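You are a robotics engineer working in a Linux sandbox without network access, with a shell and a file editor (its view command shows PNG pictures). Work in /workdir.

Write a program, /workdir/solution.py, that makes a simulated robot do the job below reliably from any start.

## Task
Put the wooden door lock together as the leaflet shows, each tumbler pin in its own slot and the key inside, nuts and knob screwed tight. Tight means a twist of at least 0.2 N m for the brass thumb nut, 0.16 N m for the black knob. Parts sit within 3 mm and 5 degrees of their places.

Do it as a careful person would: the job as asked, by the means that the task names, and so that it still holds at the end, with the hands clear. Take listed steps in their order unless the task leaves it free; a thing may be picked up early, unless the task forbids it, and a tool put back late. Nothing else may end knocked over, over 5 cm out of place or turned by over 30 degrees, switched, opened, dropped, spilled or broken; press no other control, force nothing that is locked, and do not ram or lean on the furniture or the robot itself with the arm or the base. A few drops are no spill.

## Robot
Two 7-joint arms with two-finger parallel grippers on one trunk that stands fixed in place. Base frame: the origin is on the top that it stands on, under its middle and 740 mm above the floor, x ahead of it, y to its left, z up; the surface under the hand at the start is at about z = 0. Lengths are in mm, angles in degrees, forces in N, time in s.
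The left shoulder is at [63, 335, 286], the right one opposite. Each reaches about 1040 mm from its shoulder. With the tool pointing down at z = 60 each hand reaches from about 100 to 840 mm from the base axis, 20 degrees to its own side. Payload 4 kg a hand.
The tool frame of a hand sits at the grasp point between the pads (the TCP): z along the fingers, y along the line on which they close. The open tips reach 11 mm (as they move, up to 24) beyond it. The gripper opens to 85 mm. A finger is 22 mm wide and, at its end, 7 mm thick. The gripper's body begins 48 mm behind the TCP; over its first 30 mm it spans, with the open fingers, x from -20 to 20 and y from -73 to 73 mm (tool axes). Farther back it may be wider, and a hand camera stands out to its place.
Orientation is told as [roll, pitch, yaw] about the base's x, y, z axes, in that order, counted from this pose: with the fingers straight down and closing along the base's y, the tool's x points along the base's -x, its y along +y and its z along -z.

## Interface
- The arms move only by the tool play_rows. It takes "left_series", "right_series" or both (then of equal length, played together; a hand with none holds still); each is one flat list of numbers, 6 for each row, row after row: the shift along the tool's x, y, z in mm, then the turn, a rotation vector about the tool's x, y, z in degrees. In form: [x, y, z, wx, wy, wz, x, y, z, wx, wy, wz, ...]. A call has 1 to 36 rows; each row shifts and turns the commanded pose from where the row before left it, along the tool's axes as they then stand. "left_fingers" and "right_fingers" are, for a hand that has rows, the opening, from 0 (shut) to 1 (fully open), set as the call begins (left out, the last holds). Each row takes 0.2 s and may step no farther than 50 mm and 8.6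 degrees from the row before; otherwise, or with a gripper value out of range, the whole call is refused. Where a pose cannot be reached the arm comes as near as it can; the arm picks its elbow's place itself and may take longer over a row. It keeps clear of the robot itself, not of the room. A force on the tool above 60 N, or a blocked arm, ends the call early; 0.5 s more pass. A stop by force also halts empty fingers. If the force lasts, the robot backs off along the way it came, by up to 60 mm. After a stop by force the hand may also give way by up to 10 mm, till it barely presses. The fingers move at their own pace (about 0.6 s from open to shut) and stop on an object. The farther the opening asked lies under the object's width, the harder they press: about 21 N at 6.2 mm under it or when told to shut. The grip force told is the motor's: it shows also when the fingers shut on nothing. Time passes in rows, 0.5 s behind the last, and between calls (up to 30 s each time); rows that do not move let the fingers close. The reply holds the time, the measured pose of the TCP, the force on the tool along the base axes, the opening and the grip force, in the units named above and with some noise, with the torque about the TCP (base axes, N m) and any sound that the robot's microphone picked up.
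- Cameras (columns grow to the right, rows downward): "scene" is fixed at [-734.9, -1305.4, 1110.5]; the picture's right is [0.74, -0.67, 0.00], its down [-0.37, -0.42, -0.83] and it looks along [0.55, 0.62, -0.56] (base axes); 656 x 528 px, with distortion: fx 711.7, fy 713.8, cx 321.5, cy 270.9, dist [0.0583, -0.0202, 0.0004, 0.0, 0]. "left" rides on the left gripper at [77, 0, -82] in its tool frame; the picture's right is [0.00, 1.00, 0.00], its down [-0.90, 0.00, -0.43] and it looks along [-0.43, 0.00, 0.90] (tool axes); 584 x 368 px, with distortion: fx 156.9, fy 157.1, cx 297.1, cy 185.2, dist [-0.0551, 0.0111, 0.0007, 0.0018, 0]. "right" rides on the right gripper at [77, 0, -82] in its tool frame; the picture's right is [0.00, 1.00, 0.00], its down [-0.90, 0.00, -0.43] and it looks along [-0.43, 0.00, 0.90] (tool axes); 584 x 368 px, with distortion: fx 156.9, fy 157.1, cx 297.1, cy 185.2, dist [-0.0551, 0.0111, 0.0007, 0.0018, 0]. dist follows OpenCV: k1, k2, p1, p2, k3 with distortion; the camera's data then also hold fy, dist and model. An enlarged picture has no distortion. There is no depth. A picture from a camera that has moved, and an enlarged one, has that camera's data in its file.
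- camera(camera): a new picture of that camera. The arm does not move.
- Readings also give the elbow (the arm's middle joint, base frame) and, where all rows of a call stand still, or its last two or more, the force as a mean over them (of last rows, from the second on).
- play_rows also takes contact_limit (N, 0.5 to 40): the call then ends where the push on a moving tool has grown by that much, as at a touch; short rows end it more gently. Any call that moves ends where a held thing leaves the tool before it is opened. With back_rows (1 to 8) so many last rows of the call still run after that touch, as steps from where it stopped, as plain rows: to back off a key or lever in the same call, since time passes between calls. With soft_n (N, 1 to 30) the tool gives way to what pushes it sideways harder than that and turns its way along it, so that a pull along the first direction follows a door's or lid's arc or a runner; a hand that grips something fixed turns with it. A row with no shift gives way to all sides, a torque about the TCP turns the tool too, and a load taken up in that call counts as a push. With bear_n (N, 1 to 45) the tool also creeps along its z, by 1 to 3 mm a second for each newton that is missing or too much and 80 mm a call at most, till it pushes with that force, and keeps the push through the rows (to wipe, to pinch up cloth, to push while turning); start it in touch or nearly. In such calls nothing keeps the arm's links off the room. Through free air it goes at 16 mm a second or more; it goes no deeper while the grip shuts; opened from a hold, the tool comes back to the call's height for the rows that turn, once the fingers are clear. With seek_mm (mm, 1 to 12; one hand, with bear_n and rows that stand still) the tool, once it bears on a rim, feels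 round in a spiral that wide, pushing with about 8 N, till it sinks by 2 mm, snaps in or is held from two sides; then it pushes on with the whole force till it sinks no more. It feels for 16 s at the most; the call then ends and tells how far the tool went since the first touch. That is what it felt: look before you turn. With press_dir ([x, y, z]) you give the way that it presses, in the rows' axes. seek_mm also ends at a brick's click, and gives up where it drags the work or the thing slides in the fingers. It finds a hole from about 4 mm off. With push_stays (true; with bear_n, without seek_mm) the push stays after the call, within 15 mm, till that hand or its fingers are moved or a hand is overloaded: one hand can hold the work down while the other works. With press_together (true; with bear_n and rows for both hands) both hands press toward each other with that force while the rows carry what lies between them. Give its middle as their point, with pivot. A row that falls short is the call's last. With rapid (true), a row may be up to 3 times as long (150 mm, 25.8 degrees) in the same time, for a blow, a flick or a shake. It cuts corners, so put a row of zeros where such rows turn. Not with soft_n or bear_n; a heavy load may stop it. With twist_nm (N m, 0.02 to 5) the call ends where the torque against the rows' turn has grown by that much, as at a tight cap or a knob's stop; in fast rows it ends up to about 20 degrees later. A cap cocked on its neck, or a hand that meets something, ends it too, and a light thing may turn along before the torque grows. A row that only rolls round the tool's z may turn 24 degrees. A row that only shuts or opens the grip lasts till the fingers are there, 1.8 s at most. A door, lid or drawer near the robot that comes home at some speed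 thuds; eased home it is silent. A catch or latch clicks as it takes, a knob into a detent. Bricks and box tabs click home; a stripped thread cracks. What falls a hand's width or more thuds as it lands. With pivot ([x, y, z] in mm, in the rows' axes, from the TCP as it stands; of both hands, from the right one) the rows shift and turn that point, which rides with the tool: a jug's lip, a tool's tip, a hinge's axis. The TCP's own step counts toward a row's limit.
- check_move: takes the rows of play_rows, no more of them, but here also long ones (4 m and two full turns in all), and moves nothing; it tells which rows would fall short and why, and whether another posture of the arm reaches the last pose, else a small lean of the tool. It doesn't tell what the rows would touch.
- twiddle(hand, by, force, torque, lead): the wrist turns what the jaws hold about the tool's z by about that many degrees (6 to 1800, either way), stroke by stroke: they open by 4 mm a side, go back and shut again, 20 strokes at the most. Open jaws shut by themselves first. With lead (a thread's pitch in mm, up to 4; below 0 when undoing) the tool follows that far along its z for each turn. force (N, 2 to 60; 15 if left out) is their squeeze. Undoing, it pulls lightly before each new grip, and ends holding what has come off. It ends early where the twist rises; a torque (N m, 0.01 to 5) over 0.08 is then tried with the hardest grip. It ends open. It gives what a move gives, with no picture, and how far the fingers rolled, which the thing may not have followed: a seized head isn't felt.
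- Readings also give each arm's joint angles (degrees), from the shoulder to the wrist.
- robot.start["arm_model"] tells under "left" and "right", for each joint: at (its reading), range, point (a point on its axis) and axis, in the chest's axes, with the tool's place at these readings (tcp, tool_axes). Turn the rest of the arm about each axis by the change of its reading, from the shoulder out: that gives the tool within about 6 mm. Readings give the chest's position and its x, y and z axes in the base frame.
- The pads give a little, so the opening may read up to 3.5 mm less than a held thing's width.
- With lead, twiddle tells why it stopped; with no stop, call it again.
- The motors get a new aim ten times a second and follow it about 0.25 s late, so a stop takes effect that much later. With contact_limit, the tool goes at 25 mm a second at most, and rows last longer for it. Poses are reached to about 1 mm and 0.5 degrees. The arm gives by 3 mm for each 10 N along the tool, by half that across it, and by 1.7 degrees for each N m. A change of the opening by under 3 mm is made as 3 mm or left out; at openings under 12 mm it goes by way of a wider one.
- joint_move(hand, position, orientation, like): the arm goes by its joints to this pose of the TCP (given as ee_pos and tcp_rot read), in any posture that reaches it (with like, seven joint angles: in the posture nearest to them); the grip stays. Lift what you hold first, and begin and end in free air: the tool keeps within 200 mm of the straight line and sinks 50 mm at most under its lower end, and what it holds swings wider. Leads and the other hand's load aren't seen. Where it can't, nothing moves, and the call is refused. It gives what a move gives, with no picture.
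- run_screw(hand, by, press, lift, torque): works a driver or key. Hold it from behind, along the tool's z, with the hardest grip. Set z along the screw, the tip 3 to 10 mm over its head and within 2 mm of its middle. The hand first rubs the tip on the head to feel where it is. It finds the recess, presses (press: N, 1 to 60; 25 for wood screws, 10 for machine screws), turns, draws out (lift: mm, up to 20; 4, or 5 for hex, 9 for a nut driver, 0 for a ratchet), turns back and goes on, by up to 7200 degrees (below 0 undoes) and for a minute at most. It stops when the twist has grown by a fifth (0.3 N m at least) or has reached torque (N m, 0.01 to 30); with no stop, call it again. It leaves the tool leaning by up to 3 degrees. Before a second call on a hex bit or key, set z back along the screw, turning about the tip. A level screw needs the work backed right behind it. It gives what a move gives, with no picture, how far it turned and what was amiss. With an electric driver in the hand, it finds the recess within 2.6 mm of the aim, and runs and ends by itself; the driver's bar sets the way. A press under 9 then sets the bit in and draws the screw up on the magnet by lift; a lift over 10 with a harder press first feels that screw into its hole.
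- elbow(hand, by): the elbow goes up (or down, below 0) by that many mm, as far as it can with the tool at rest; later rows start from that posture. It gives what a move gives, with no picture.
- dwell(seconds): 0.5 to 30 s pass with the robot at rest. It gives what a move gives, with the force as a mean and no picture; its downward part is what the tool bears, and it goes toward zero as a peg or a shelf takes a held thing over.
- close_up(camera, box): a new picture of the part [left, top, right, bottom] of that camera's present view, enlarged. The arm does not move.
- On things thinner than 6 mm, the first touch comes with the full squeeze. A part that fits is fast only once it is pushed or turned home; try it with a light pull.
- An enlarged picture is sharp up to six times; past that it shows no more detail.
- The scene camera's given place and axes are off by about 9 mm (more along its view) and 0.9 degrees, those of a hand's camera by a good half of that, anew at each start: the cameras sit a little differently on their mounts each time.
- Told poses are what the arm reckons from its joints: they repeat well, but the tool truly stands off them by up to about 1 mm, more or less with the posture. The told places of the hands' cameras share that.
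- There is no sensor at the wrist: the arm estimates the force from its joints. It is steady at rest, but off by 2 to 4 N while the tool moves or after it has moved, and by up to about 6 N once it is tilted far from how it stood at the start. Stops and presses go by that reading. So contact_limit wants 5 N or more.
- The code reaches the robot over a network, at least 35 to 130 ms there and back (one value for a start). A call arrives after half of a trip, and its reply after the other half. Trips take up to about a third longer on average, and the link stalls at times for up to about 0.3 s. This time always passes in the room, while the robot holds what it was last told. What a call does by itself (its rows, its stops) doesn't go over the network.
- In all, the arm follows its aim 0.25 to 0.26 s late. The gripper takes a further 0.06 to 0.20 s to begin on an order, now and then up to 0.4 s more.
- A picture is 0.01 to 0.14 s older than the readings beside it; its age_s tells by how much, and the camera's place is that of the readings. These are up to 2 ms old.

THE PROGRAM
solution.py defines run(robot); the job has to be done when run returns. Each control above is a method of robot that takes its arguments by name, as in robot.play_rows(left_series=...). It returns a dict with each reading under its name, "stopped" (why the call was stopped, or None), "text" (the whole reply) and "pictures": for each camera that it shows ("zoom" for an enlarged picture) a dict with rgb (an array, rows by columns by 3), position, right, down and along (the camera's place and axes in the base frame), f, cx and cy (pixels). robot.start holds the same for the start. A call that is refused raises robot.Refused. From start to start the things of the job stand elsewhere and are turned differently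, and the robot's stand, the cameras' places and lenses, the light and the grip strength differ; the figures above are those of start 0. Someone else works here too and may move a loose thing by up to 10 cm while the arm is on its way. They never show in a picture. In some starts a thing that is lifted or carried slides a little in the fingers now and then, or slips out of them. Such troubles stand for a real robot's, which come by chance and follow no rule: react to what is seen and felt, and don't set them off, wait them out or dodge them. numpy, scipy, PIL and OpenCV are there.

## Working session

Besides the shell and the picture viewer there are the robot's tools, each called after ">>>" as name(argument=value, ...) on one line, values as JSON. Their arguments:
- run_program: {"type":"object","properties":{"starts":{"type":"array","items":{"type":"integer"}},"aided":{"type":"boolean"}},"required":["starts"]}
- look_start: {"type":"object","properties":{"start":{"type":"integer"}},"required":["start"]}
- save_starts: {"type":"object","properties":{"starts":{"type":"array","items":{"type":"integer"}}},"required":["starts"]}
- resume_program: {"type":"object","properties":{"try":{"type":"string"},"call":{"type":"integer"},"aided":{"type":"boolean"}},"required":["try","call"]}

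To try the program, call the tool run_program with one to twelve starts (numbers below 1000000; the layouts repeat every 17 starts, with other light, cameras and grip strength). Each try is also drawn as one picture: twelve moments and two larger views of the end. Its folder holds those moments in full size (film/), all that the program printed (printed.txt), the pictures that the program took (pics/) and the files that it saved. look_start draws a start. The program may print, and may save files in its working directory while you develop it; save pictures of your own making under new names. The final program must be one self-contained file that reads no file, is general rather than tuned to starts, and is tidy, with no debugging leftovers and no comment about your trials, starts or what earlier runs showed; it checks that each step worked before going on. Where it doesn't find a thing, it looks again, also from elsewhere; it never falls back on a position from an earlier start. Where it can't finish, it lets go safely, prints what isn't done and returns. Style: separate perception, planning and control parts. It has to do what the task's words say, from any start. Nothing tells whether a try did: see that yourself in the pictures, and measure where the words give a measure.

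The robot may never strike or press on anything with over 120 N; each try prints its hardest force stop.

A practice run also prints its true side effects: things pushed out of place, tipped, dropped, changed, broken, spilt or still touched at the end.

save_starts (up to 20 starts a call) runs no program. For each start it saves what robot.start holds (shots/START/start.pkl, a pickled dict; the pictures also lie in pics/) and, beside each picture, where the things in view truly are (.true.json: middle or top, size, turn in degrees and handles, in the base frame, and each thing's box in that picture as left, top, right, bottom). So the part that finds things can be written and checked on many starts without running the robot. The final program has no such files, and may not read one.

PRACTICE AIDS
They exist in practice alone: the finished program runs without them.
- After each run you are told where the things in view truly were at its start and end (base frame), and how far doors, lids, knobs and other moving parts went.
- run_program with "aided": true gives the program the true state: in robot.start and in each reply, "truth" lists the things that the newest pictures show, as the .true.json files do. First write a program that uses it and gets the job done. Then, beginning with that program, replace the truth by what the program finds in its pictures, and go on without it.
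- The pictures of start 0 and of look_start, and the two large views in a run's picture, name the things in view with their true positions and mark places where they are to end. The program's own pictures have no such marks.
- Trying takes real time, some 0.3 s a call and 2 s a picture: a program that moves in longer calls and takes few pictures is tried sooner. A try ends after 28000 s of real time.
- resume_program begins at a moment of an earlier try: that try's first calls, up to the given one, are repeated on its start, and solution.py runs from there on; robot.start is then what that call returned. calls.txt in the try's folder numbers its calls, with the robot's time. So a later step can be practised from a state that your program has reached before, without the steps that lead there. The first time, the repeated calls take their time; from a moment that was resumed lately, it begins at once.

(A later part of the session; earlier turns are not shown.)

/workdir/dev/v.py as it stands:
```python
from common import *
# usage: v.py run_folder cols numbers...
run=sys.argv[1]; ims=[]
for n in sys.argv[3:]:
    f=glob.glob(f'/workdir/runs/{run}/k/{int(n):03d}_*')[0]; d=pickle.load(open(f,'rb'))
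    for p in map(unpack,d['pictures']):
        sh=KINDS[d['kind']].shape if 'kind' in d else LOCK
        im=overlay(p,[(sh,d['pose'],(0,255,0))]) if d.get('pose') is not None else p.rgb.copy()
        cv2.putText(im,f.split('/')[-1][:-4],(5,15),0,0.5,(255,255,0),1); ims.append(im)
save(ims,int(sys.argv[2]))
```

View /workdir/runs/015_start0/film.png

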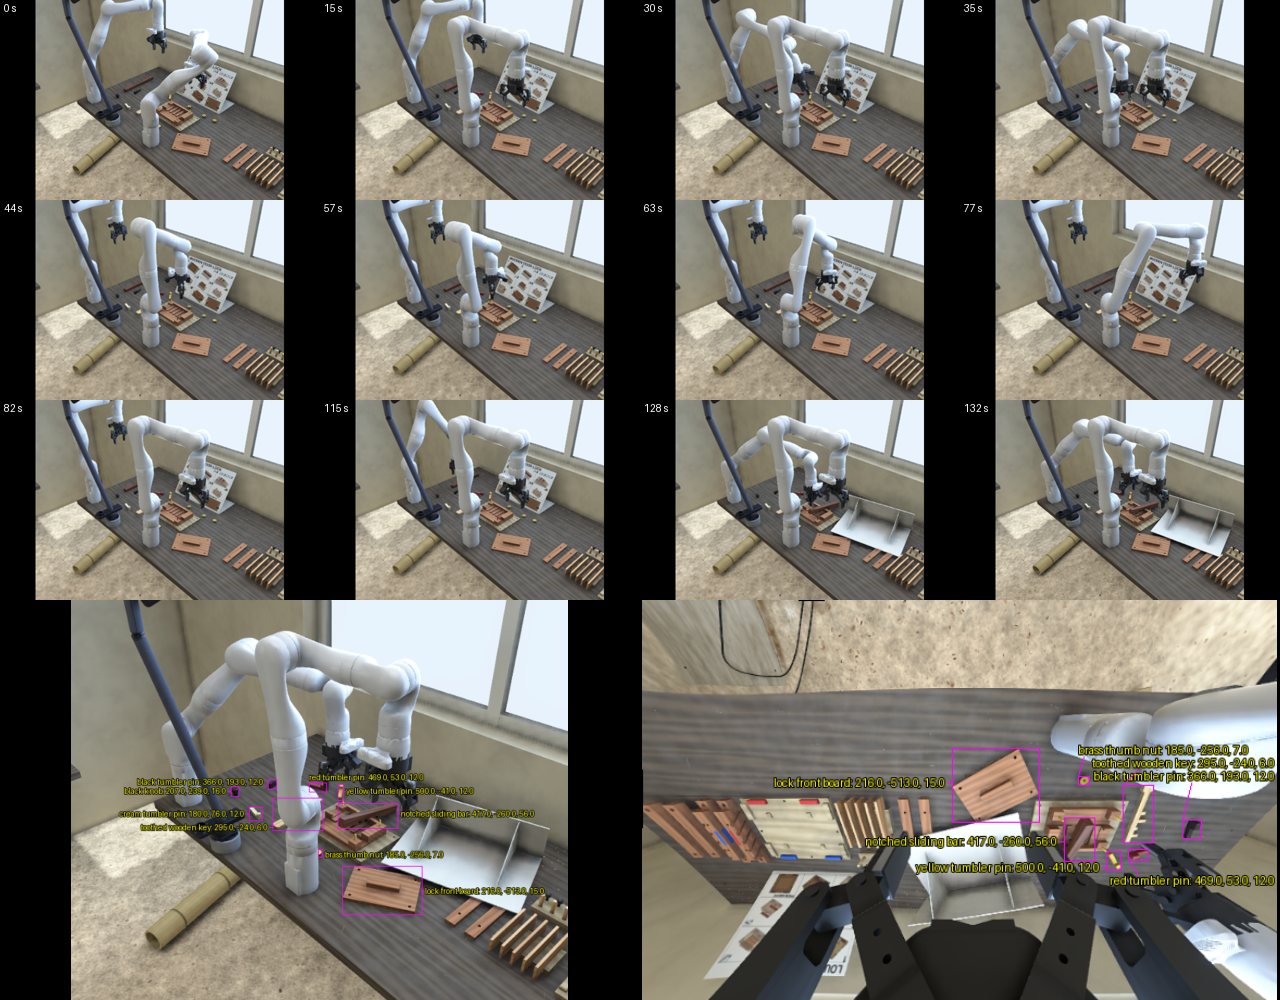

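```bash
cd /workdir; grep -v kept runs/015_start0/log.txt | sed -n '16,26p' | cut -c1-170; tail -n 9 runs/015_start0/calls.txt | cut -c1-260; ls runs/015_start0 runs/015_start0/film
```

```text
   84.2 #35 PLAN bar left  tilt 0.0 2.97 50 40 None
  116.0 #38 resting bar [1.00 4.29 -0.48 | -0.00 0.10 0.39] 0.45
  119.5 #41 resting bar [0.52 -0.20 -0.51 | 0.02 0.08 0.02] 0.55
  121.3 #42 gripped 30.0 20.8
  121.3 #43 held bar [0.05 0.20 0.10 | 0.02 -0.12 -0.12] 0.48 30.0
  123.1 #45 held bar [-2.90 0.16 -0.59 | -0.00 -1.14 0.03] 0.51 30.0
  127.7 #47 SETBACK the left arm was stopped: stopped (left hand): the held thing left the tool; the commanded pose is now the measured one [311.70 -245.80 128.60 | -128.
  131.7 #51 gone nut 0.13
  131.7 #51 gone nut 0.23
  131.7 #51 stock bar [244.32 -244.58 0.04 | 0.01 -0.01 82.87] 0.19
  131.7 #51 stock nut [449.43 -231.40 0.00 | 0.01 0.01 -90.04] 0.36
43 121.3 s close_up
44 123.1 s play_rows
45 123.1 s close_up
46 125.4 s joint_move
47 127.7 s joint_move
48 128.7 s play_rows
49 130.2 s play_rows
50 131.7 s joint_move
51 131.8 s close_up
runs/015_start0:
calls.txt
film
film.png
k
log.txt
pics
printed.txt
solution.py

runs/015_start0/film:
00_0s.png
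01_15s.png
02_30s.png
03_35s.png
04_44s.png
05_57s.png
06_63s.png
07_77s.png
08_82s.png
09_115s.png
10_128s.png
11_132s.png
```

```bash
cd /workdir; grep -v kept runs/015_start0/log.txt | sed -n '1,8p' | cut -c1-170; cd dev; python v.py 015_start0 2 2 3 4 5
```

```text
    0.0 #2 lock [341.34 -241.57 -0.30 | -0.62 -0.24 -89.81] 0.93
   35.5 #11 mount [-2.89 2.14 -1.49 | -0.37 0.28 0.47] [344.89 -240.35 -0.01 | -0.00 0.00 -90.15] [0.13 0.08 0.07 0.12]
   63.1 #20 mount [-2.84 2.51 -4.42 | 0.26 -0.01 0.13] [345.66 -239.64 -0.00 | 0.00 0.00 -90.04] [0.13 0.2  0.31 0.25]
   84.2 #35 stock front board [216.22 -513.58 -0.66 | -0.03 0.09 -59.35] 0.87
   84.2 #35 stock bar [446.80 276.54 -0.23 | 0.02 -0.03 2.71] 0.94
   84.2 #35 stock key [294.68 -23.21 -0.24 | -0.11 -0.03 4.15] 0.95
   84.2 #35 stock yellow pin [500.65 -40.17 -0.06 | 0.04 0.05 -50.76] 0.98
   84.2 #35 stock red pin [469.16 53.54 -0.07 | 0.03 -0.00 -161.72] 0.98
```

View /workdir/pics/a.png

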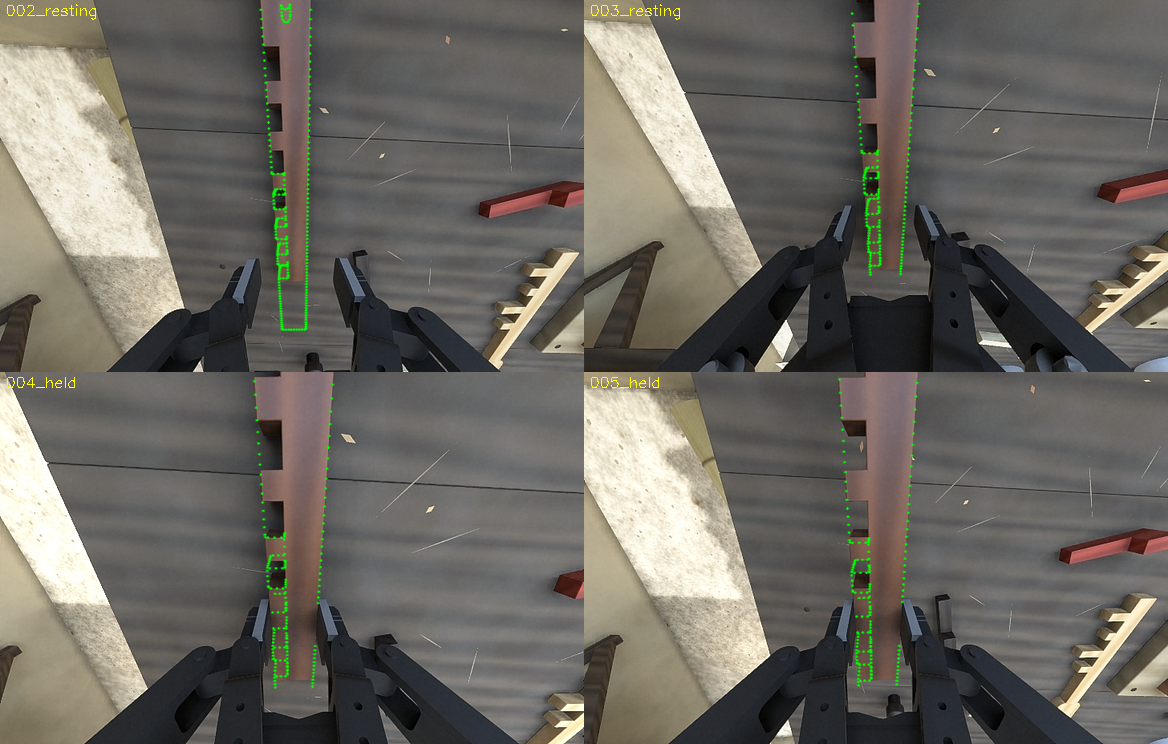

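```bash
cd /workdir; ls runs/015_start7/k | tail -n 32 | tr '\n' ' '; grep -v kept runs/015_start7/log.txt | tail -n 24 | cut -c1-150
```

```text
122_lockfit.pkl 123_held.pkl 124_lockfit.pkl 125_held.pkl 126_check.pkl 127_resting.pkl 128_stock.pkl 129_resting.pkl 130_resting.pkl 131_held.pkl 132_held.pkl 133_held.pkl 134_lockfit.pkl 135_held.pkl 136_lockfit.pkl 137_held.pkl 138_held.pkl 139_lockfit.pkl 140_held.pkl 141_lockfit.pkl 142_held.pkl 143_held.pkl 144_lockfit.pkl 145_held.pkl 146_lockfit.pkl 147_held.pkl 148_held.pkl 149_lockfit.pkl 150_held.pkl 151_lockfit.pkl 152_held.pkl 153_check.pkl  1005.5 #607 held knob [0.04 0.02 -0.03 | -0.01 0.00 0.01] 0.62 27.6
 1005.5 #608 lockfit [-0.39 -0.64 1.49 | 0.06 0.05 -0.05] 0.8
 1005.5 #608 off [0.74 -0.07 15.87 | -0.25 -0.00 -0.12]
 1008.1 #610   play right stopped in row 4 (right hand): the force on the tool changed by as much as was asked; the commanded pose now lies on the row
 1008.1 #610 down True [-0.30 0.08 11.97 | -0.25 0.10 -0.12] [-0.2, -1.2, 2.5]
 1008.1 #611 held knob [0.02 -0.01 -0.02 | 0.01 0.02 -0.01] 0.62 27.6
 1008.1 #611 seated [-0.33 0.07 11.99 | -0.26 0.12 -0.12]
 1009.7 #613 held knob [0.01 -0.03 -0.02 | 0.02 -0.00 -0.01] 0.63 27.6
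 1009.7 #614 lockfit [-0.35 -0.41 0.48 | 0.03 0.02 -0.04] 0.6
 1009.7 #614 off [0.21 0.15 25.03 | -0.31 0.13 -0.12]
 1010.9 #616 held knob [0.01 0.04 -0.01 | -0.01 0.02 0.01] 0.63 27.6
 1010.9 #617 lockfit [-0.27 -0.41 1.62 | 0.07 0.05 -0.04] 0.83
 1010.9 #617 off [0.37 0.01 14.39 | -0.27 0.02 -0.12]
 1013.8 #619   play right stopped in row 5 (right hand): the force on the tool changed by as much as was asked; the commanded pose now lies on the row
 1013.8 #619 down True [-0.55 0.45 7.39 | -0.17 0.02 -0.20] [-0.3, -2.0, 1.5]
 1013.8 #620 held knob [0.01 -0.12 0.02 | -0.01 0.03 0.01] 0.58 27.6
 1013.8 #620 seated [-0.56 0.34 7.38 | -0.15 0.05 -0.21]
 1019.0 #621   play right None [0.6, -1.6, 2.0] [0.12, 0.3, -0.08] 27.6
 1031.1 #626   play right stopped in row 9 (right hand): the torque grew by the amount asked; the commanded pose is now the measured one [-0.7, -1.2, 
 1032.3 #627 rest [0.25, 0.13, -0.05]
 1032.3 #627 tight? 324 5.08
 1035.0 #629 over [-0.03, 0.35, -0.03]
 1035.9 #630 open [-0.01, 0.35, 0.0]
 1040.2 #635 CHECK knob [0.21 1.17 1.19 | 0.25 -0.92 0.00] 0.34
```

```bash
cd /workdir/dev; python v.py 015_start7 3 127 130 131 135 136 153 123 124 126
```

```text
(no output)
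```

View /workdir/pics/a.png

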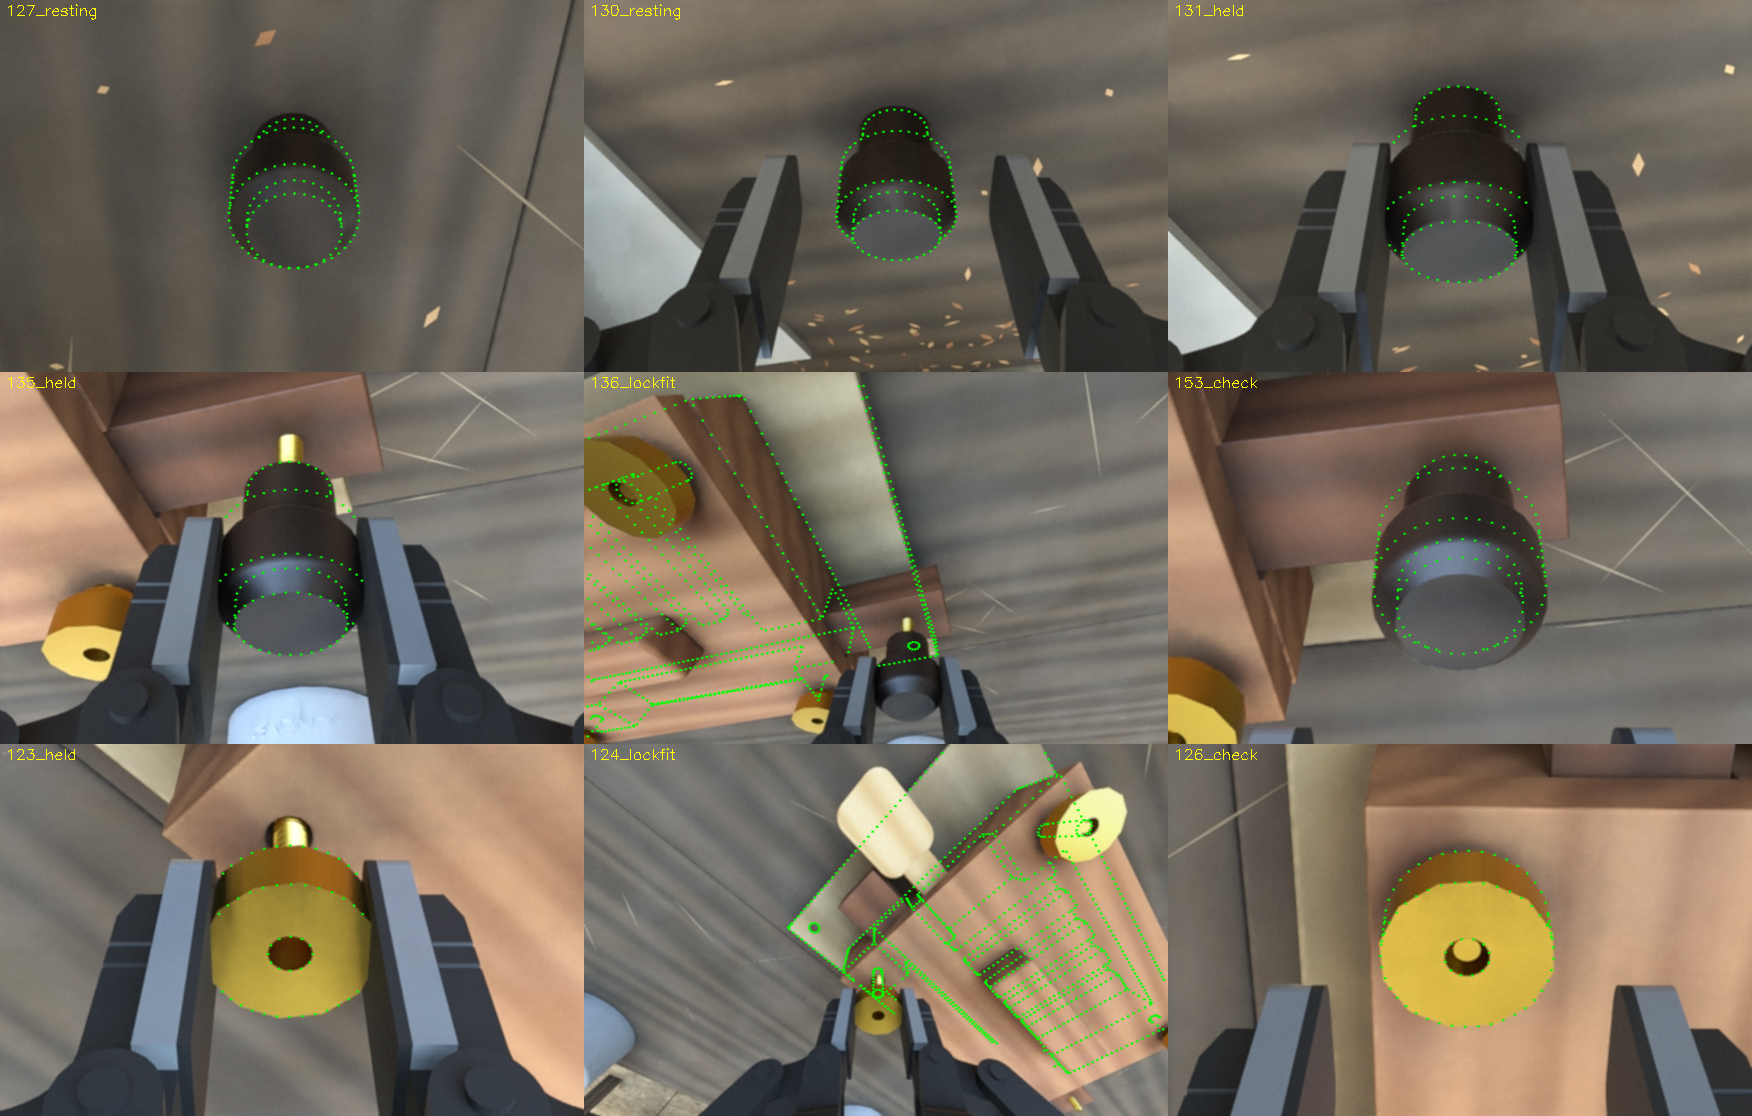

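```bash
cd /workdir; for s in 7 9; do echo == $s; grep -v kept runs/015_start$s/log.txt | awk '/PLAN nut/{f=1} f' | grep -E "PLAN|play|tight|over|rest |open|CHECK|seated|FAIL|SETB|HEARD" | sed 's/the commanded pose.*one//; s/the force on the tool.*got//; s/  */ /g' | awk '/play .* None/{printf "%s ", $(NF-1); next} {print}' | cut -c1-220; done; tail -n 12 runs/015_start1/log.txt | grep -v kept | cut -c1-200
```

```text
== 7
 319.6 #216 PLAN nut right tilt 0.0 18.2 45.5 35.5 [120, 120]
 346.4 #234 play right stopped in row 4 (right hand): [-0.8, -2.7, 0.9] [0.42, 0.1, 0.04] 23.9
 346.4 #235 seated [-0.01 -0.11 11.05 | -0.07 -0.29 -0.12]
 351.3 #243 play right stopped in row 5 (right hand): [-1.6, -1.6, -0.2] [0.16, -0.11, -0.17] 23.9
 351.3 #244 seated [0.40 -0.15 10.31 | -0.06 -0.20 -0.13]
 356.6 #252 play right stopped in row 6 (right hand): [-0.8, -1.2, 1.5] [0.1, 0.08, 0.09] 23.9
 356.6 #253 seated [1.26 0.11 5.61 | -0.05 0.06 -0.12]
0.02] -0.07] -0.06] 0.0] 0.01] 0.05] -0.14] -0.07] -0.11] -0.08]  466.5 #304 play right stopped in row 4 (right hand): the torque grew by the amount asked; [0.8, -3.0, 1.3] [0.07, 0.09, 0.02] 24.7
 467.6 #305 rest [0.01, 0.02, 0.07]
 467.6 #305 tight? 2520 0.0
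 470.3 #307 over [0.45, 0.32, -0.17]
 471.3 #308 open [0.34, 0.33, -0.1]
 475.3 #313 CHECK nut [0.89 0.76 -0.51 | 0.48 -0.40 0.00] 1.0
 475.3 #313 PLAN nut right tilt 12.0 28.26 45.5 35.5 [84, 84]
 497.8 #333 play right stopped in row 6 (right hand): [-2.4, -0.6, 1.6] [0.13, -0.25, 0.05] 23.9
 497.8 #334 seated [0.24 -0.04 6.43 | -0.01 -0.19 -0.24]
0.02] -0.04] -0.03] 0.06] 0.03] -0.01] 0.1] 0.04] 0.05] 0.09]  635.4 #385 play right stopped in row 14 (right hand): the torque grew by the amount asked; [0.5, -0.9, 1.9] [-0.06, 0.26, 0.05] 23.9
 636.5 #386 rest [-0.04, 0.26, 0.04]
 636.5 #386 tight? 1764 1.52
 639.2 #388 over [0.26, 0.13, -0.01]
 640.2 #389 open [0.14, 0.03, -0.03]
 644.2 #394 CHECK nut [0.66 -1.51 1.75 | -0.19 -0.24 0.00] 1.0
 644.2 #394 PLAN nut right tilt 0.0 17.95 45.5 35.5 [120, 120]
 663.4 #412 play right stopped in row 4 (right hand): [1.0, -0.8, -1.1] [0.11, 0.36, -0.11] 23.9
 663.4 #413 seated [0.21 -0.09 10.82 | -0.03 -0.28 -0.14]
 669.7 #422 play right stopped in row 3 (right hand): [1.1, -1.0, 1.1] [0.23, 0.4, 0.06] 23.9
 669.7 #423 seated [1.13 0.11 5.33 | 0.20 -0.12 -0.05]
0.05] -0.05] -0.01] -0.12] -0.06] -0.09] -0.05] -0.1] -0.06] -0.12]  786.1 #474 play right stopped in row 4 (right hand): the torque grew by the amount asked; [-1.0, -2.0, 1.5] [0.16, -0.03, -0.43] 23.9
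 787.2 #475 rest [0.08, 0.27, -0.3]
 787.2 #475 tight? 2520 0.0
 789.9 #477 over [0.13, 0.1, -0.04]
 790.9 #478 open [0.15, 0.1, -0.08]
 794.9 #483 CHECK nut [0.42 0.80 -0.64 | 0.19 -0.61 -0.00] 0.99
 794.9 #483 PLAN nut right tilt 0.0 18.37 45.5 35.5 [120, 120]
 814.5 #502 play right stopped in row 6 (right hand): [-0.5, -1.4, 1.0] [0.11, 0.17, 0.0] 23.9
 814.5 #503 seated [0.73 0.29 5.71 | -0.10 0.15 -0.04]
-0.08] -0.05] -0.11] -0.16] -0.09] -0.09] -0.04] -0.02] -0.03] -0.09]  931.3 #554 play right stopped in row 3 (right hand): the torque grew by the amount asked; [-0.9, -1.4, 2.2] [0.1, 0.11, -0.36] 23.9
 932.4 #555 rest [0.28, 0.02, -0.01]
 932.4 #555 tight? 2520 0.0
 935.1 #557 over [0.05, 0.14, -0.1]
 936.1 #558 open [0.06, 0.24, -0.06]
 940.1 #563 CHECK nut [-0.29 1.32 -0.26 | 0.37 -0.13 -0.00] 0.98
 940.1 #563 PLAN knob right tilt 12.0 29.31 48 38 [108, 108]
 955.1 #569 play right stopped in row 6 (right hand): [-0.7, -1.3, 0.4] [0.14, 0.0, -0.09] 48.9
 955.1 #569 SETBACK the fingers met something on their way to the knob [574.00 197.80 56.00 | -120.84 121.05 12.70] 48.9
 959.6 #573 PLAN knob right tilt 12.0 30.07 48 38 [108, 108]
 997.2 #592 play right stopped in row 4 (right hand): [0.6, -1.4, 0.9] [0.25, 0.15, -0.01] 27.6
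 997.2 #593 seated [-0.69 0.02 11.71 | -0.23 0.03 -0.17]
 1002.7 #601 play right stopped in row 4 (right hand): [0.0, -2.0, 1.9] [0.29, -0.04, -0.08] 27.6
 1002.7 #602 seated [-0.73 -0.19 11.57 | -0.25 0.08 -0.16]
 1008.1 #610 play right stopped in row 4 (right hand): [-0.2, -1.2, 2.5] [0.14, -0.05, -0.03] 27.6
 1008.1 #611 seated [-0.33 0.07 11.99 | -0.26 0.12 -0.12]
 1013.8 #619 play right stopped in row 5 (right hand): [-0.3, -2.0, 1.5] [0.28, -0.01, -0.08] 27.6
 1013.8 #620 seated [-0.56 0.34 7.38 | -0.15 0.05 -0.21]
-0.08]  1031.1 #626 play right stopped in row 9 (right hand): the torque grew by the amount asked; [-0.7, -1.2, -1.6] [0.25, 0.16, -0.04] 28.1
 1032.3 #627 rest [0.25, 0.13, -0.05]
 1032.3 #627 tight? 324 5.08
 1035.0 #629 over [-0.03, 0.35, -0.03]
 1035.9 #630 open [-0.01, 0.35, 0.0]
 1040.2 #635 CHECK knob [0.21 1.17 1.19 | 0.25 -0.92 0.00] 0.34
== 9
 361.1 #233 PLAN nut right tilt 0.0 17.89 45.5 35.5 [120, 120]
 395.1 #252 play right stopped in row 6 (right hand): [-0.7, -1.1, 1.0] [0.12, 0.09, 0.1] 25.6
 395.1 #253 seated [0.75 0.23 6.60 | -0.06 0.15 0.22]
0.02] 0.09] -0.01] 0.0] 0.01] 0.09] 0.01] 0.02] 0.11]  497.1 #299 play right stopped in row 8 (right hand): the torque grew by the amount asked; [1.3, 0.2, 1.4] [0.08, 0.42, -0.39] 24.1
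 498.3 #300 rest [0.01, 0.28, -0.39]
 498.3 #300 tight? 2280 0.36
 501.1 #302 over [0.18, -0.01, 0.27]
 502.1 #303 open [-0.1, 0.26, 0.03]
 506.3 #308 CHECK nut [0.80 -0.68 -0.01 | -0.28 -0.65 0.00] 1.0
 506.3 #308 PLAN nut left tilt 0.0 18.27 45.5 35.5 [120, 120]
 541.7 #328 play left stopped in row 5 (left hand): [0.8, -2.4, 0.0] [0.11, 0.22, 0.03] 25.2
 541.7 #329 seated [0.32 0.30 6.56 | 0.03 -0.11 0.13]
-0.03] -0.01] 0.02] 0.09] -0.02] 0.02] 0.1] 0.03] 0.12]  651.0 #375 play left stopped in row 7 (left hand): the torque grew by the amount asked; [0.1, -0.6, 0.9] [-0.11, -0.07, 0.0] 24.8
 652.2 #376 rest [0.02, 0.19, 0.04]
 652.2 #376 tight? 2280 0.43
 655.0 #378 over [-0.07, -0.06, 0.04]
 656.0 #379 open [0.07, 0.16, 0.01]
 660.2 #384 CHECK nut [0.71 -0.46 -0.40 | -0.48 -0.17 -0.00] 1.0
 660.2 #384 PLAN nut right tilt 0.0 18.41 45.5 35.5 [120, 120]
 686.4 #403 play right stopped in row 6 (right hand): [0.7, 0.3, 1.0] [-0.14, 0.29, -0.05] 24.1
 686.4 #404 seated [0.90 0.27 5.75 | -0.04 -0.27 -0.13]
0.0] -0.06] 0.03] 0.0] 0.01] 0.04] -0.02]  764.7 #440 play right stopped in row 5 (right hand): the torque grew by the amount asked; [2.4, 0.9, 1.1] [-0.15, 0.42, 0.07] 25.6
 765.9 #441 rest [-0.02, 0.53, 0.08]
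 765.9 #441 tight? 1800 0.46
 768.7 #443 over [-0.02, 0.09, -0.04]
 769.7 #444 open [-0.02, 0.09, -0.01]
 773.9 #449 CHECK nut [0.61 -0.34 1.00 | -0.19 -0.20 -0.00] 0.99
 773.9 #449 PLAN nut right tilt 0.0 18.63 45.5 35.5 [120, 120]
 787.5 #459 play right stopped in row 5 (right hand): the held thing left the tool; [0.4, 0.0, -0.1] [0.05, 0.38, -0.08] 0.0
 787.5 #459 SETBACK the right arm was stopped: stopped in row 5 (right hand): the held thing left the tool; [496.30 -274.70 91.70 | -173.65 46.37 -0.27] 0.0
 791.6 #463 PLAN nut right tilt 0.0 18.22 45.5 35.5 [120, 120]
 815.6 #484 seated [0.21 -0.13 -2.15 | -0.08 -0.09 0.09]
0.04] 0.0] -0.12] -0.05] -0.04] -0.08] -0.14] 0.01] 0.07] 0.01] 0.0] -0.06] -0.06] -0.01] -0.06] -0.11] -0.09] -0.1] -0.01] -0.02] -0.07] -0.1] -0.05] 0.03] -0.06]  1083.3 #609 SETBACK the nut doesn't get tight [286.20 -
 1083.3 #609 FAILED the nut doesn't get tight
  336.1 #206 stock front board [930.57 -72.96 -0.41 | -0.15 -0.18 133.20] 0.85
  336.1 #206 PLAN front board left  tilt 55.0 28.13 45 35 None
  341.4 #209 resting front board [0.35 -0.25 -0.04 | 0.17 0.07 -0.29] 0.87
  345.0 #212 resting front board [-0.41 0.59 0.08 | -0.19 0.04 0.41] 0.81
  346.3 #213 gripped 26.0 26.0
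  346.3 #214 held front board [0.08 0.05 0.09 | 0.01 -0.00 -0.08] 0.88 26.0
  348.5 #215   play left stopped in row 5 (left hand): the arm was blocked; the commanded pose is now the measured one [0.8, -1.9, -2.3] [-0.04, 0.33, 0.19] 26.0
  348.5 #215 SETBACK the left arm was stopped: stopped in row 5 (left hand): the arm was blocked; the commanded pose is now the measured one [908.30 -58.20 53.70 | 133.31 -56.69 64.35] 26.0
  348.5 #215 FAILED the left arm was stopped: stopped in row 5 (left hand): the arm was blocked; the commanded pose is now the measured one
```

```bash
cd /workdir; ls; wc -l src/*.py; cat src/a_models.py
```

```text
build.sh
dev
pics
runs
shots
solution.py
src
start0
tmp1.py
   31 src/ZZ_debug.py
  286 src/a_models.py
  349 src/b_perception.py
  334 src/c_planning.py
  126 src/d_control.py
  366 src/e_job.py
 1492 total
"""Assemble the wooden door lock: bar, four pins, key, front board, four nuts, knob.

The file has five parts: geometry and models, perception, planning, control, and the job.
Lengths are in mm and angles in degrees. Poses are 4 x 4 matrices in the base frame.
The lock's own frame lies on the bench amid its four studs, with x towards the knob and
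y towards the heads of the pins.
"""
import functools
import itertools
from collections import namedtuple

import cv2
import numpy as np
from scipy.optimize import least_squares
from scipy.spatial import Delaunay
from scipy.spatial.transform import Rotation

# ======================================================================================
# Geometry and models
# ======================================================================================

X, Y, Z = np.eye(3)
inv = np.linalg.inv
norm = np.linalg.norm


def shift(x=0.0, y=0.0, z=0.0):
    pose = np.eye(4)
    pose[:3, 3] = x, y, z
    return pose


def spin(axis, angle):
    pose = np.eye(4)
    pose[:3, :3] = cv2.Rodrigues(np.radians(angle) * np.asarray(axis, float))[0]
    return pose


def from_twist(twist):
    """The pose with this shift and this rotation vector."""
    return shift(*twist[:3]) @ spin(twist[3:], 1.0)


def to_twist(pose):
    return np.r_[pose[:3, 3], Rotation.from_matrix(pose[:3, :3]).as_rotvec(degrees=True)]


def place_of(pose):
    return pose[:3, 3]


def heading(pose):
    return np.degrees(np.arctan2(pose[1, 0], pose[0, 0]))


def levelled(pose):
    """The pose laid flat on the bench."""
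    return shift(*pose[:2, 3]) @ spin(Z, heading(pose))


def lifted(pose, height):
    return shift(0, 0, height) @ pose


def lean(pose):
    """The angle between a pose's z axis and the vertical line."""
    return np.degrees(np.arccos(min(1.0, abs(pose[2, 2]))))


def carry(pose, points):
    return np.asarray(points) @ pose[:3, :3].T + pose[:3, 3]


def wrap(angle):
    return (angle + 180.0) % 360.0 - 180.0


def grid(*axes):
    return np.stack(np.meshgrid(*axes, indexing="ij"), -1).reshape(-1, len(axes))


def spaced(low, high, step):
    return np.linspace(low, high, max(2, int(np.ceil((high - low) / step)) + 1))


class Shape:
    """A rigid body of boxes (x0, x1, y0, y1, z0, z1), upright drums (x, y, radius, z0, z1)
    and the rims of holes (x, y, radius, z)."""

    def __init__(self, boxes=(), drums=(), holes=(), step=3.0):
        self.boxes = np.array(boxes, float).reshape(-1, 3, 2)
        self.drums = np.array(drums, float).reshape(-1, 5)
        self.holes = np.array(holes, float).reshape(-1, 4)
        self.step = step
        around = [[(x - r, x + r), (y - r, y + r), (z0, z1)] for x, y, r, z0, z1 in self.drums]
        self.blocks = np.concatenate([self.boxes, np.reshape(around, (-1, 3, 2))])
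        self.low, self.high = self.blocks[:, :, 0].min(0), self.blocks[:, :, 1].max(0)
        self.middle = (self.low + self.high) / 2
        self.radius = norm(self.high - self.middle)
        self.corners = grid(*zip(self.low, self.high))

    def distance(self, points):
        """How far each point is outside the body; below zero within it."""
        best = np.full(len(points), np.inf)
        if len(self.boxes):
            out = np.maximum(self.boxes[:, :, 0] - points[:, None], points[:, None] - self.boxes[:, :, 1])
            best = (norm(np.maximum(out, 0), axis=2) + np.minimum(out.max(2), 0)).min(1)
        for x, y, r, z0, z1 in self.drums:
            side = np.hypot(points[:, 0] - x, points[:, 1] - y) - r
            end = np.maximum(z0 - points[:, 2], points[:, 2] - z1)
            out = np.hypot(np.maximum(side, 0), np.maximum(end, 0)) + np.minimum(np.maximum(side, end), 0)
            best = np.minimum(best, out)
        return best

    def hides(self, eye, points):
        """Which of the points the body hides from the eye."""
        def cuts(low, high):
            a, b = (low + 0.3 - eye) / ray, (high - 0.3 - eye) / ray
            enter, leave = np.minimum(a, b).max(1), np.maximum(a, b).min(1)
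            return (enter < leave) & (enter < 1) & (leave > 0)

        ray = points - eye
        ray[np.abs(ray) < 1e-9] = 1e-9
        near = cuts(self.low - 0.3, self.high + 0.3)
        ray, hidden = ray[near], np.zeros(near.sum(), bool)
        for box in self.boxes:
            hidden |= cuts(*box.T)
        for x, y, r, z0, z1 in self.drums:
            off = eye[:2] - (x, y)
            square, mixed = (ray[:, :2] ** 2).sum(1), ray[:, :2] @ off
            root = np.sqrt(np.maximum(mixed ** 2 - square * (off @ off - (r - 0.25) ** 2), 0))
            a, b = (z0 + 0.1 - eye[2]) / ray[:, 2], (z1 - 0.1 - eye[2]) / ray[:, 2]
            enter = np.maximum((-mixed - root) / square, np.minimum(a, b))
            leave = np.minimum((-mixed + root) / square, np.maximum(a, b))
            hidden |= (enter < leave) & (enter < 1) & (leave > 0)
        near[near] = hidden
        return near

    def creases(self):
        """Points on the body's sharp edges and the edges' directions there."""
        points, directions = [], []
        for box, axis in itertools.product(self.boxes, range(3)):
            a, b = np.delete(np.eye(3), axis, 0)
            values = list(box)
            values[axis] = spaced(box[axis, 0] + 1.5, box[axis, 1] - 1.5, self.step)
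            line = grid(*values)
            filled = sum(self.distance(line + 0.5 * (i * a + j * b)) < 0 for i in (1, -1) for j in (1, -1))
            points.append(line[filled % 2 == 1])
            directions.append(np.tile(np.eye(3)[axis], (len(points[-1]), 1)))
        rims = [(x, y, r, z) for x, y, r, *ends in self.drums for z in ends] + list(self.holes)
        for x, y, r, z in rims:
            angle = np.linspace(0, 2 * np.pi, max(12, int(2 * np.pi * r / self.step)), endpoint=False)
            cos, sin = np.cos(angle), np.sin(angle)
            points.append(np.c_[x + r * cos, y + r * sin, z + 0 * cos])
            directions.append(np.c_[-sin, cos, 0 * cos])
        return np.concatenate(points), np.concatenate(directions)

    def edges_from(self, eye):
        """The creases and the drums' outlines that an eye at this place sees."""
        points, directions = self.creases
        for x, y, r, z0, z1 in self.drums:
            off = eye[:2] - (x, y)
            half = np.arccos(min(1.0, r / max(norm(off), 1e-6)))
            for angle in np.arctan2(off[1], off[0]) + np.array([half, -half]):
                line = grid([x + r * np.cos(angle)], [y + r * np.sin(angle)], spaced(z0 + 1.5, z1 - 1.5, self.step))
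                points, directions = np.r_[points, line], np.r_[directions, np.tile(Z, (len(line), 1))]
        seen = ~self.hides(eye, points)
        return points[seen], directions[seen]

    def skin(self):
        """Points spread over the body's surface."""
        points = [grid(*(spaced(a, b, np.clip(np.ptp(block, axis=1).min(), 5, 16)) for a, b in block))
                  for block in self.boxes]
        points += [grid([0], [0], [z0, (z0 + z1) / 2, z1]) + (x + r * np.cos(angle), y + r * np.sin(angle), 0)
                   for x, y, r, z0, z1 in self.drums for angle in np.arange(12) * np.pi / 6]
        points = np.concatenate(points)
        return points[self.distance(points) > -0.1]

    def core(self):
        """Points well within the body."""
        points = grid(*(spaced(a + 2.5, b - 2.5, max(3, (b - a) / 12)) for a, b in zip(self.low, self.high)))
        return points[self.distance(points) < -2]


STUDS = [(88.2 * i, 59.15 * j) for i, j in ((-1, 1), (1, -1), (1, 1), (-1, -1))]
LOCK = Shape(
    boxes=[(-150, 150, -95, 95, 0, 15), (-105, 105, -75, 75, 15, 23.2),
           (-72.2, 72.2, -75, -45.7, 23.2, 31.3), (-72.2, 72.2, 62.75, 75, 23.2, 49),
           (72.2, 105, -75, -45.7, 23.2, 49), (-105, -72.2, -75, -45.7, 23.2, 49),
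           (72.2, 105, -14.3, 75, 23.2, 49), (-105, -72.2, 40.3, 75, 23.2, 49),
           (-105, -72.2, -14.3, -7.2, 23.2, 49), (-105, -72.2, -7.2, 40.3, 23.2, 35.5)]
    + [(max(x - 7.33, -72.2) if x > -60 else -72.2, x + 7.33 if x < 60 else 72.2, -14.3, 62.75, 23.2, 31.3)
       for x in range(-60, 61, 30)],
    drums=[(x, y, 2.9, 49, 72.5) for x, y in STUDS],
    holes=[(135.7 * i, 80.3 * j, 3.9, 15) for i in (1, -1) for j in (1, -1)], step=4.0)
BAR_STUD = (130.0, 0.0)
BAR = Shape(
    boxes=[(-150, 150, -15, 5, 0, 23.4), (-150, -68.6, 5, 15, 0, 23.4), (38.6, 150, 5, 15, 0, 23.4)]
    + [(x - 6.4, x + 6.4, 5, 15, 0, 23.4) for x in (-45, -15, 15)],
    drums=[(*BAR_STUD, 2.5, 23.4, 35.3)], step=4.0)
HEADS = {"red": 14, "cream": 26, "black": 8, "yellow": 20}
PINS = {colour: Shape(boxes=[(-7, 7, -38, y, 0, 12), (-7, 7, y, 38, 0, 24)], step=2.5)
        for colour, y in HEADS.items()}
KEY = Shape(
    boxes=[(-119.5, -74.8, -25.9, 8, 0, 11.2), (-74.8, 119.5, -17.7, 0, 0, 11.2)]
    + [(30 * i - 2.0, 30 * i + 9.6, 0, y, 0, 11.2) for i, y in enumerate(HEADS.values())])
BOARD = Shape(boxes=[(-105, 105, -75, 75, 0, 12), (-50, 50, -12.5, 12.5, 12, 29)],
              holes=[(x, y, 4.25, 12) for x, y in STUDS], step=4.0)
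NUT = Shape(drums=[(0, 0, 8, 0, 4.6), (0, 0, 12.75, 4.6, 14)], holes=[(0, 0, 3.3, 14)], step=2.0)
KNOB = Shape(drums=[(0, 0, 9, 0, 12.6), (0, 0, 14, 12.6, 27.2), (0, 0, 10, 27.2, 32)], step=2.0)

# A grip: where the fingers go, the headings of their closing line, the width there, the tips' height.
Grip = namedtuple("Grip", "x y yaws width floor")
# A kind of part. `turns` leave it looking the same. Its tint is how it differs from the bench in log
# brightness, red over green and green over blue: the usual values and how far they stray.
Kind = namedtuple("Kind", "name shape grips turns tint")
# A part's place in the lock's frame, the height at which its underside enters, and its thread.
Seat = namedtuple("Seat", "kind pose rim thread")
Thread = namedtuple("Thread", "pitch twist")

ROUND = tuple(range(0, 360, 15))
PIN_TINTS = {"red": ((-0.18, 0.54, 0.0), (0.5, 0.26, 0.2)), "cream": ((0.75, -0.05, 0.04), (0.45, 0.14, 0.16)),
             "black": ((-0.25, -0.04, -0.13), (0.55, 0.1, 0.14)), "yellow": ((0.6, 0.07, 0.6), (0.45, 0.17, 0.33))}
KINDS = {kind.name: kind for kind in (
    Kind("front board", BOARD, [Grip(0, 0, (0,), 25, 14.5)], (0, 180), ((0.33, 0.21, 0.17), (0.35, 0.1, 0.12))),
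    Kind("bar", BAR, [Grip(x, 0, (0, 180), 30, 11.5) for x in (15, -15)], (0,), ((-0.06, 0.19, 0.01), (0.35, 0.12, 0.16))),
    Kind("key", KEY, [Grip(-102, -9, (0, 180), 34, 2.5), Grip(-22, -8.85, (0, 180), 17.7, 2.5)], (0,),
         ((0.64, 0.03, 0.15), (0.45, 0.12, 0.14))),
    *(Kind(f"{colour} pin", PINS[colour],
           [Grip(0, min(32, HEADS[colour] / 2 + 19), (90, 270), 14, 16), Grip(0, -15, (90, 270), 14, 2.5),
            Grip(0, 0, (0, 180), 76, 2.5)],
           (0,), PIN_TINTS[colour]) for colour in ("yellow", "red", "cream", "black")),
    Kind("nut", NUT, [Grip(0, 0, (0,), 25.5, 2.5)], ROUND, ((0.5, 0.0, 0.55), (0.8, 0.24, 0.6))),
    Kind("knob", KNOB, [Grip(0, 0, (0,), 28, 12.5)], ROUND, ((-0.2, -0.04, -0.13), (0.5, 0.1, 0.15))))}
SEATS = [Seat(KINDS["bar"], shift(15, -30, 23.2), 49, None),
         *(Seat(KINDS[f"{colour} pin"], shift(30 * i - 45, 14.6, 23.2), 47, None) for i, colour in enumerate(HEADS)),
         Seat(KINDS["key"], shift(-49, 12.3, 35.5), 49, None),
         Seat(KINDS["front board"], shift(0, 0, 49), 72.5, None),
         *(Seat(KINDS["nut"], shift(x, y, 61), 72.5, Thread(1.0, 0.26)) for x, y in STUDS),
         Seat(KINDS["knob"], shift(145, -30, 46.6), 58.5, Thread(1.0, 0.22))]

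LEAFLET = Shape(boxes=[(-210, 210, 0, 297, -150, 0)])
LEAFLET_LEAN = spin(X, 63)
LEAFLET_DEPTH = 205.0
TRUNK = [(Shape(boxes=[(-112, 78, -33, 33, 85, 120)],
                drums=[(15, 0, 48, 0, 90), (60, 330, 50, 0, 335), (60, -330, 50, 0, 335)]), np.eye(4)),
         (Shape(drums=[(0, 0, 22, 0, 900)]), shift(10, 0, 110) @ spin(Y, -15.5))]
CAMERA_CASE = Shape(boxes=[(45, 103, -25, 25, -125, -74)])


def finger_reach(opening):
    """How far the fingertips stand beyond the tool's point at this opening."""
    return float(np.interp(opening, (14, 30, 45, 60, 85), (24.0, 23.6, 21.9, 18.9, 11.1)))


class Part:
    """One part of the kit: where it is, as far as known, and the seat that it has been put in."""

    def __init__(self, kind):
        self.kind, self.pose, self.seat = kind, None, None


@functools.lru_cache(maxsize=None)
def hand_shape(opening):
    """Fingers, knuckles, body and camera of a hand, in the tool's frame."""
    gap, tip = opening / 2, finger_reach(opening)
    finger = [(11, gap, gap + 7.2, tip - 38, tip), (11, gap, gap + 12, tip - 38, tip - 6),
              (11, gap, gap + 13.8, tip - 38, tip - 10), (14, gap + 2, gap + 22, tip - 50, tip - 33),
              (18, min(gap, 24), gap / 2 + 44, -56, tip - 46), (20, 8, gap / 3 + 60, -85, -52)]
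    boxes = [(-half, half, *sorted((side * y0, side * y1)), z0, z1)
             for half, y0, y1, z0, z1 in finger for side in (1, -1)]
    boxes += [(-30, 30, -42, 42, -90, -56), (-55, 45, -45, 45, -175, -80), (45, 88, -46, 46, -178, -148)]
    return Shape(boxes=boxes, step=2.0)


@functools.lru_cache(maxsize=None)
def hand_outline(opening):
    """The hand with a margin round it, within which its own edges could be taken for a part's."""
    boxes = hand_shape(opening).boxes.copy()
    inner = np.abs(boxes[:, 1]).argmin(1)
    for box, side in zip(boxes[:10], inner):
        box[1, side] = np.sign(box[1].sum()) * min(abs(box[1, side]), opening / 2)
    return Shape(boxes=boxes + (-1.6, 1.6))
```

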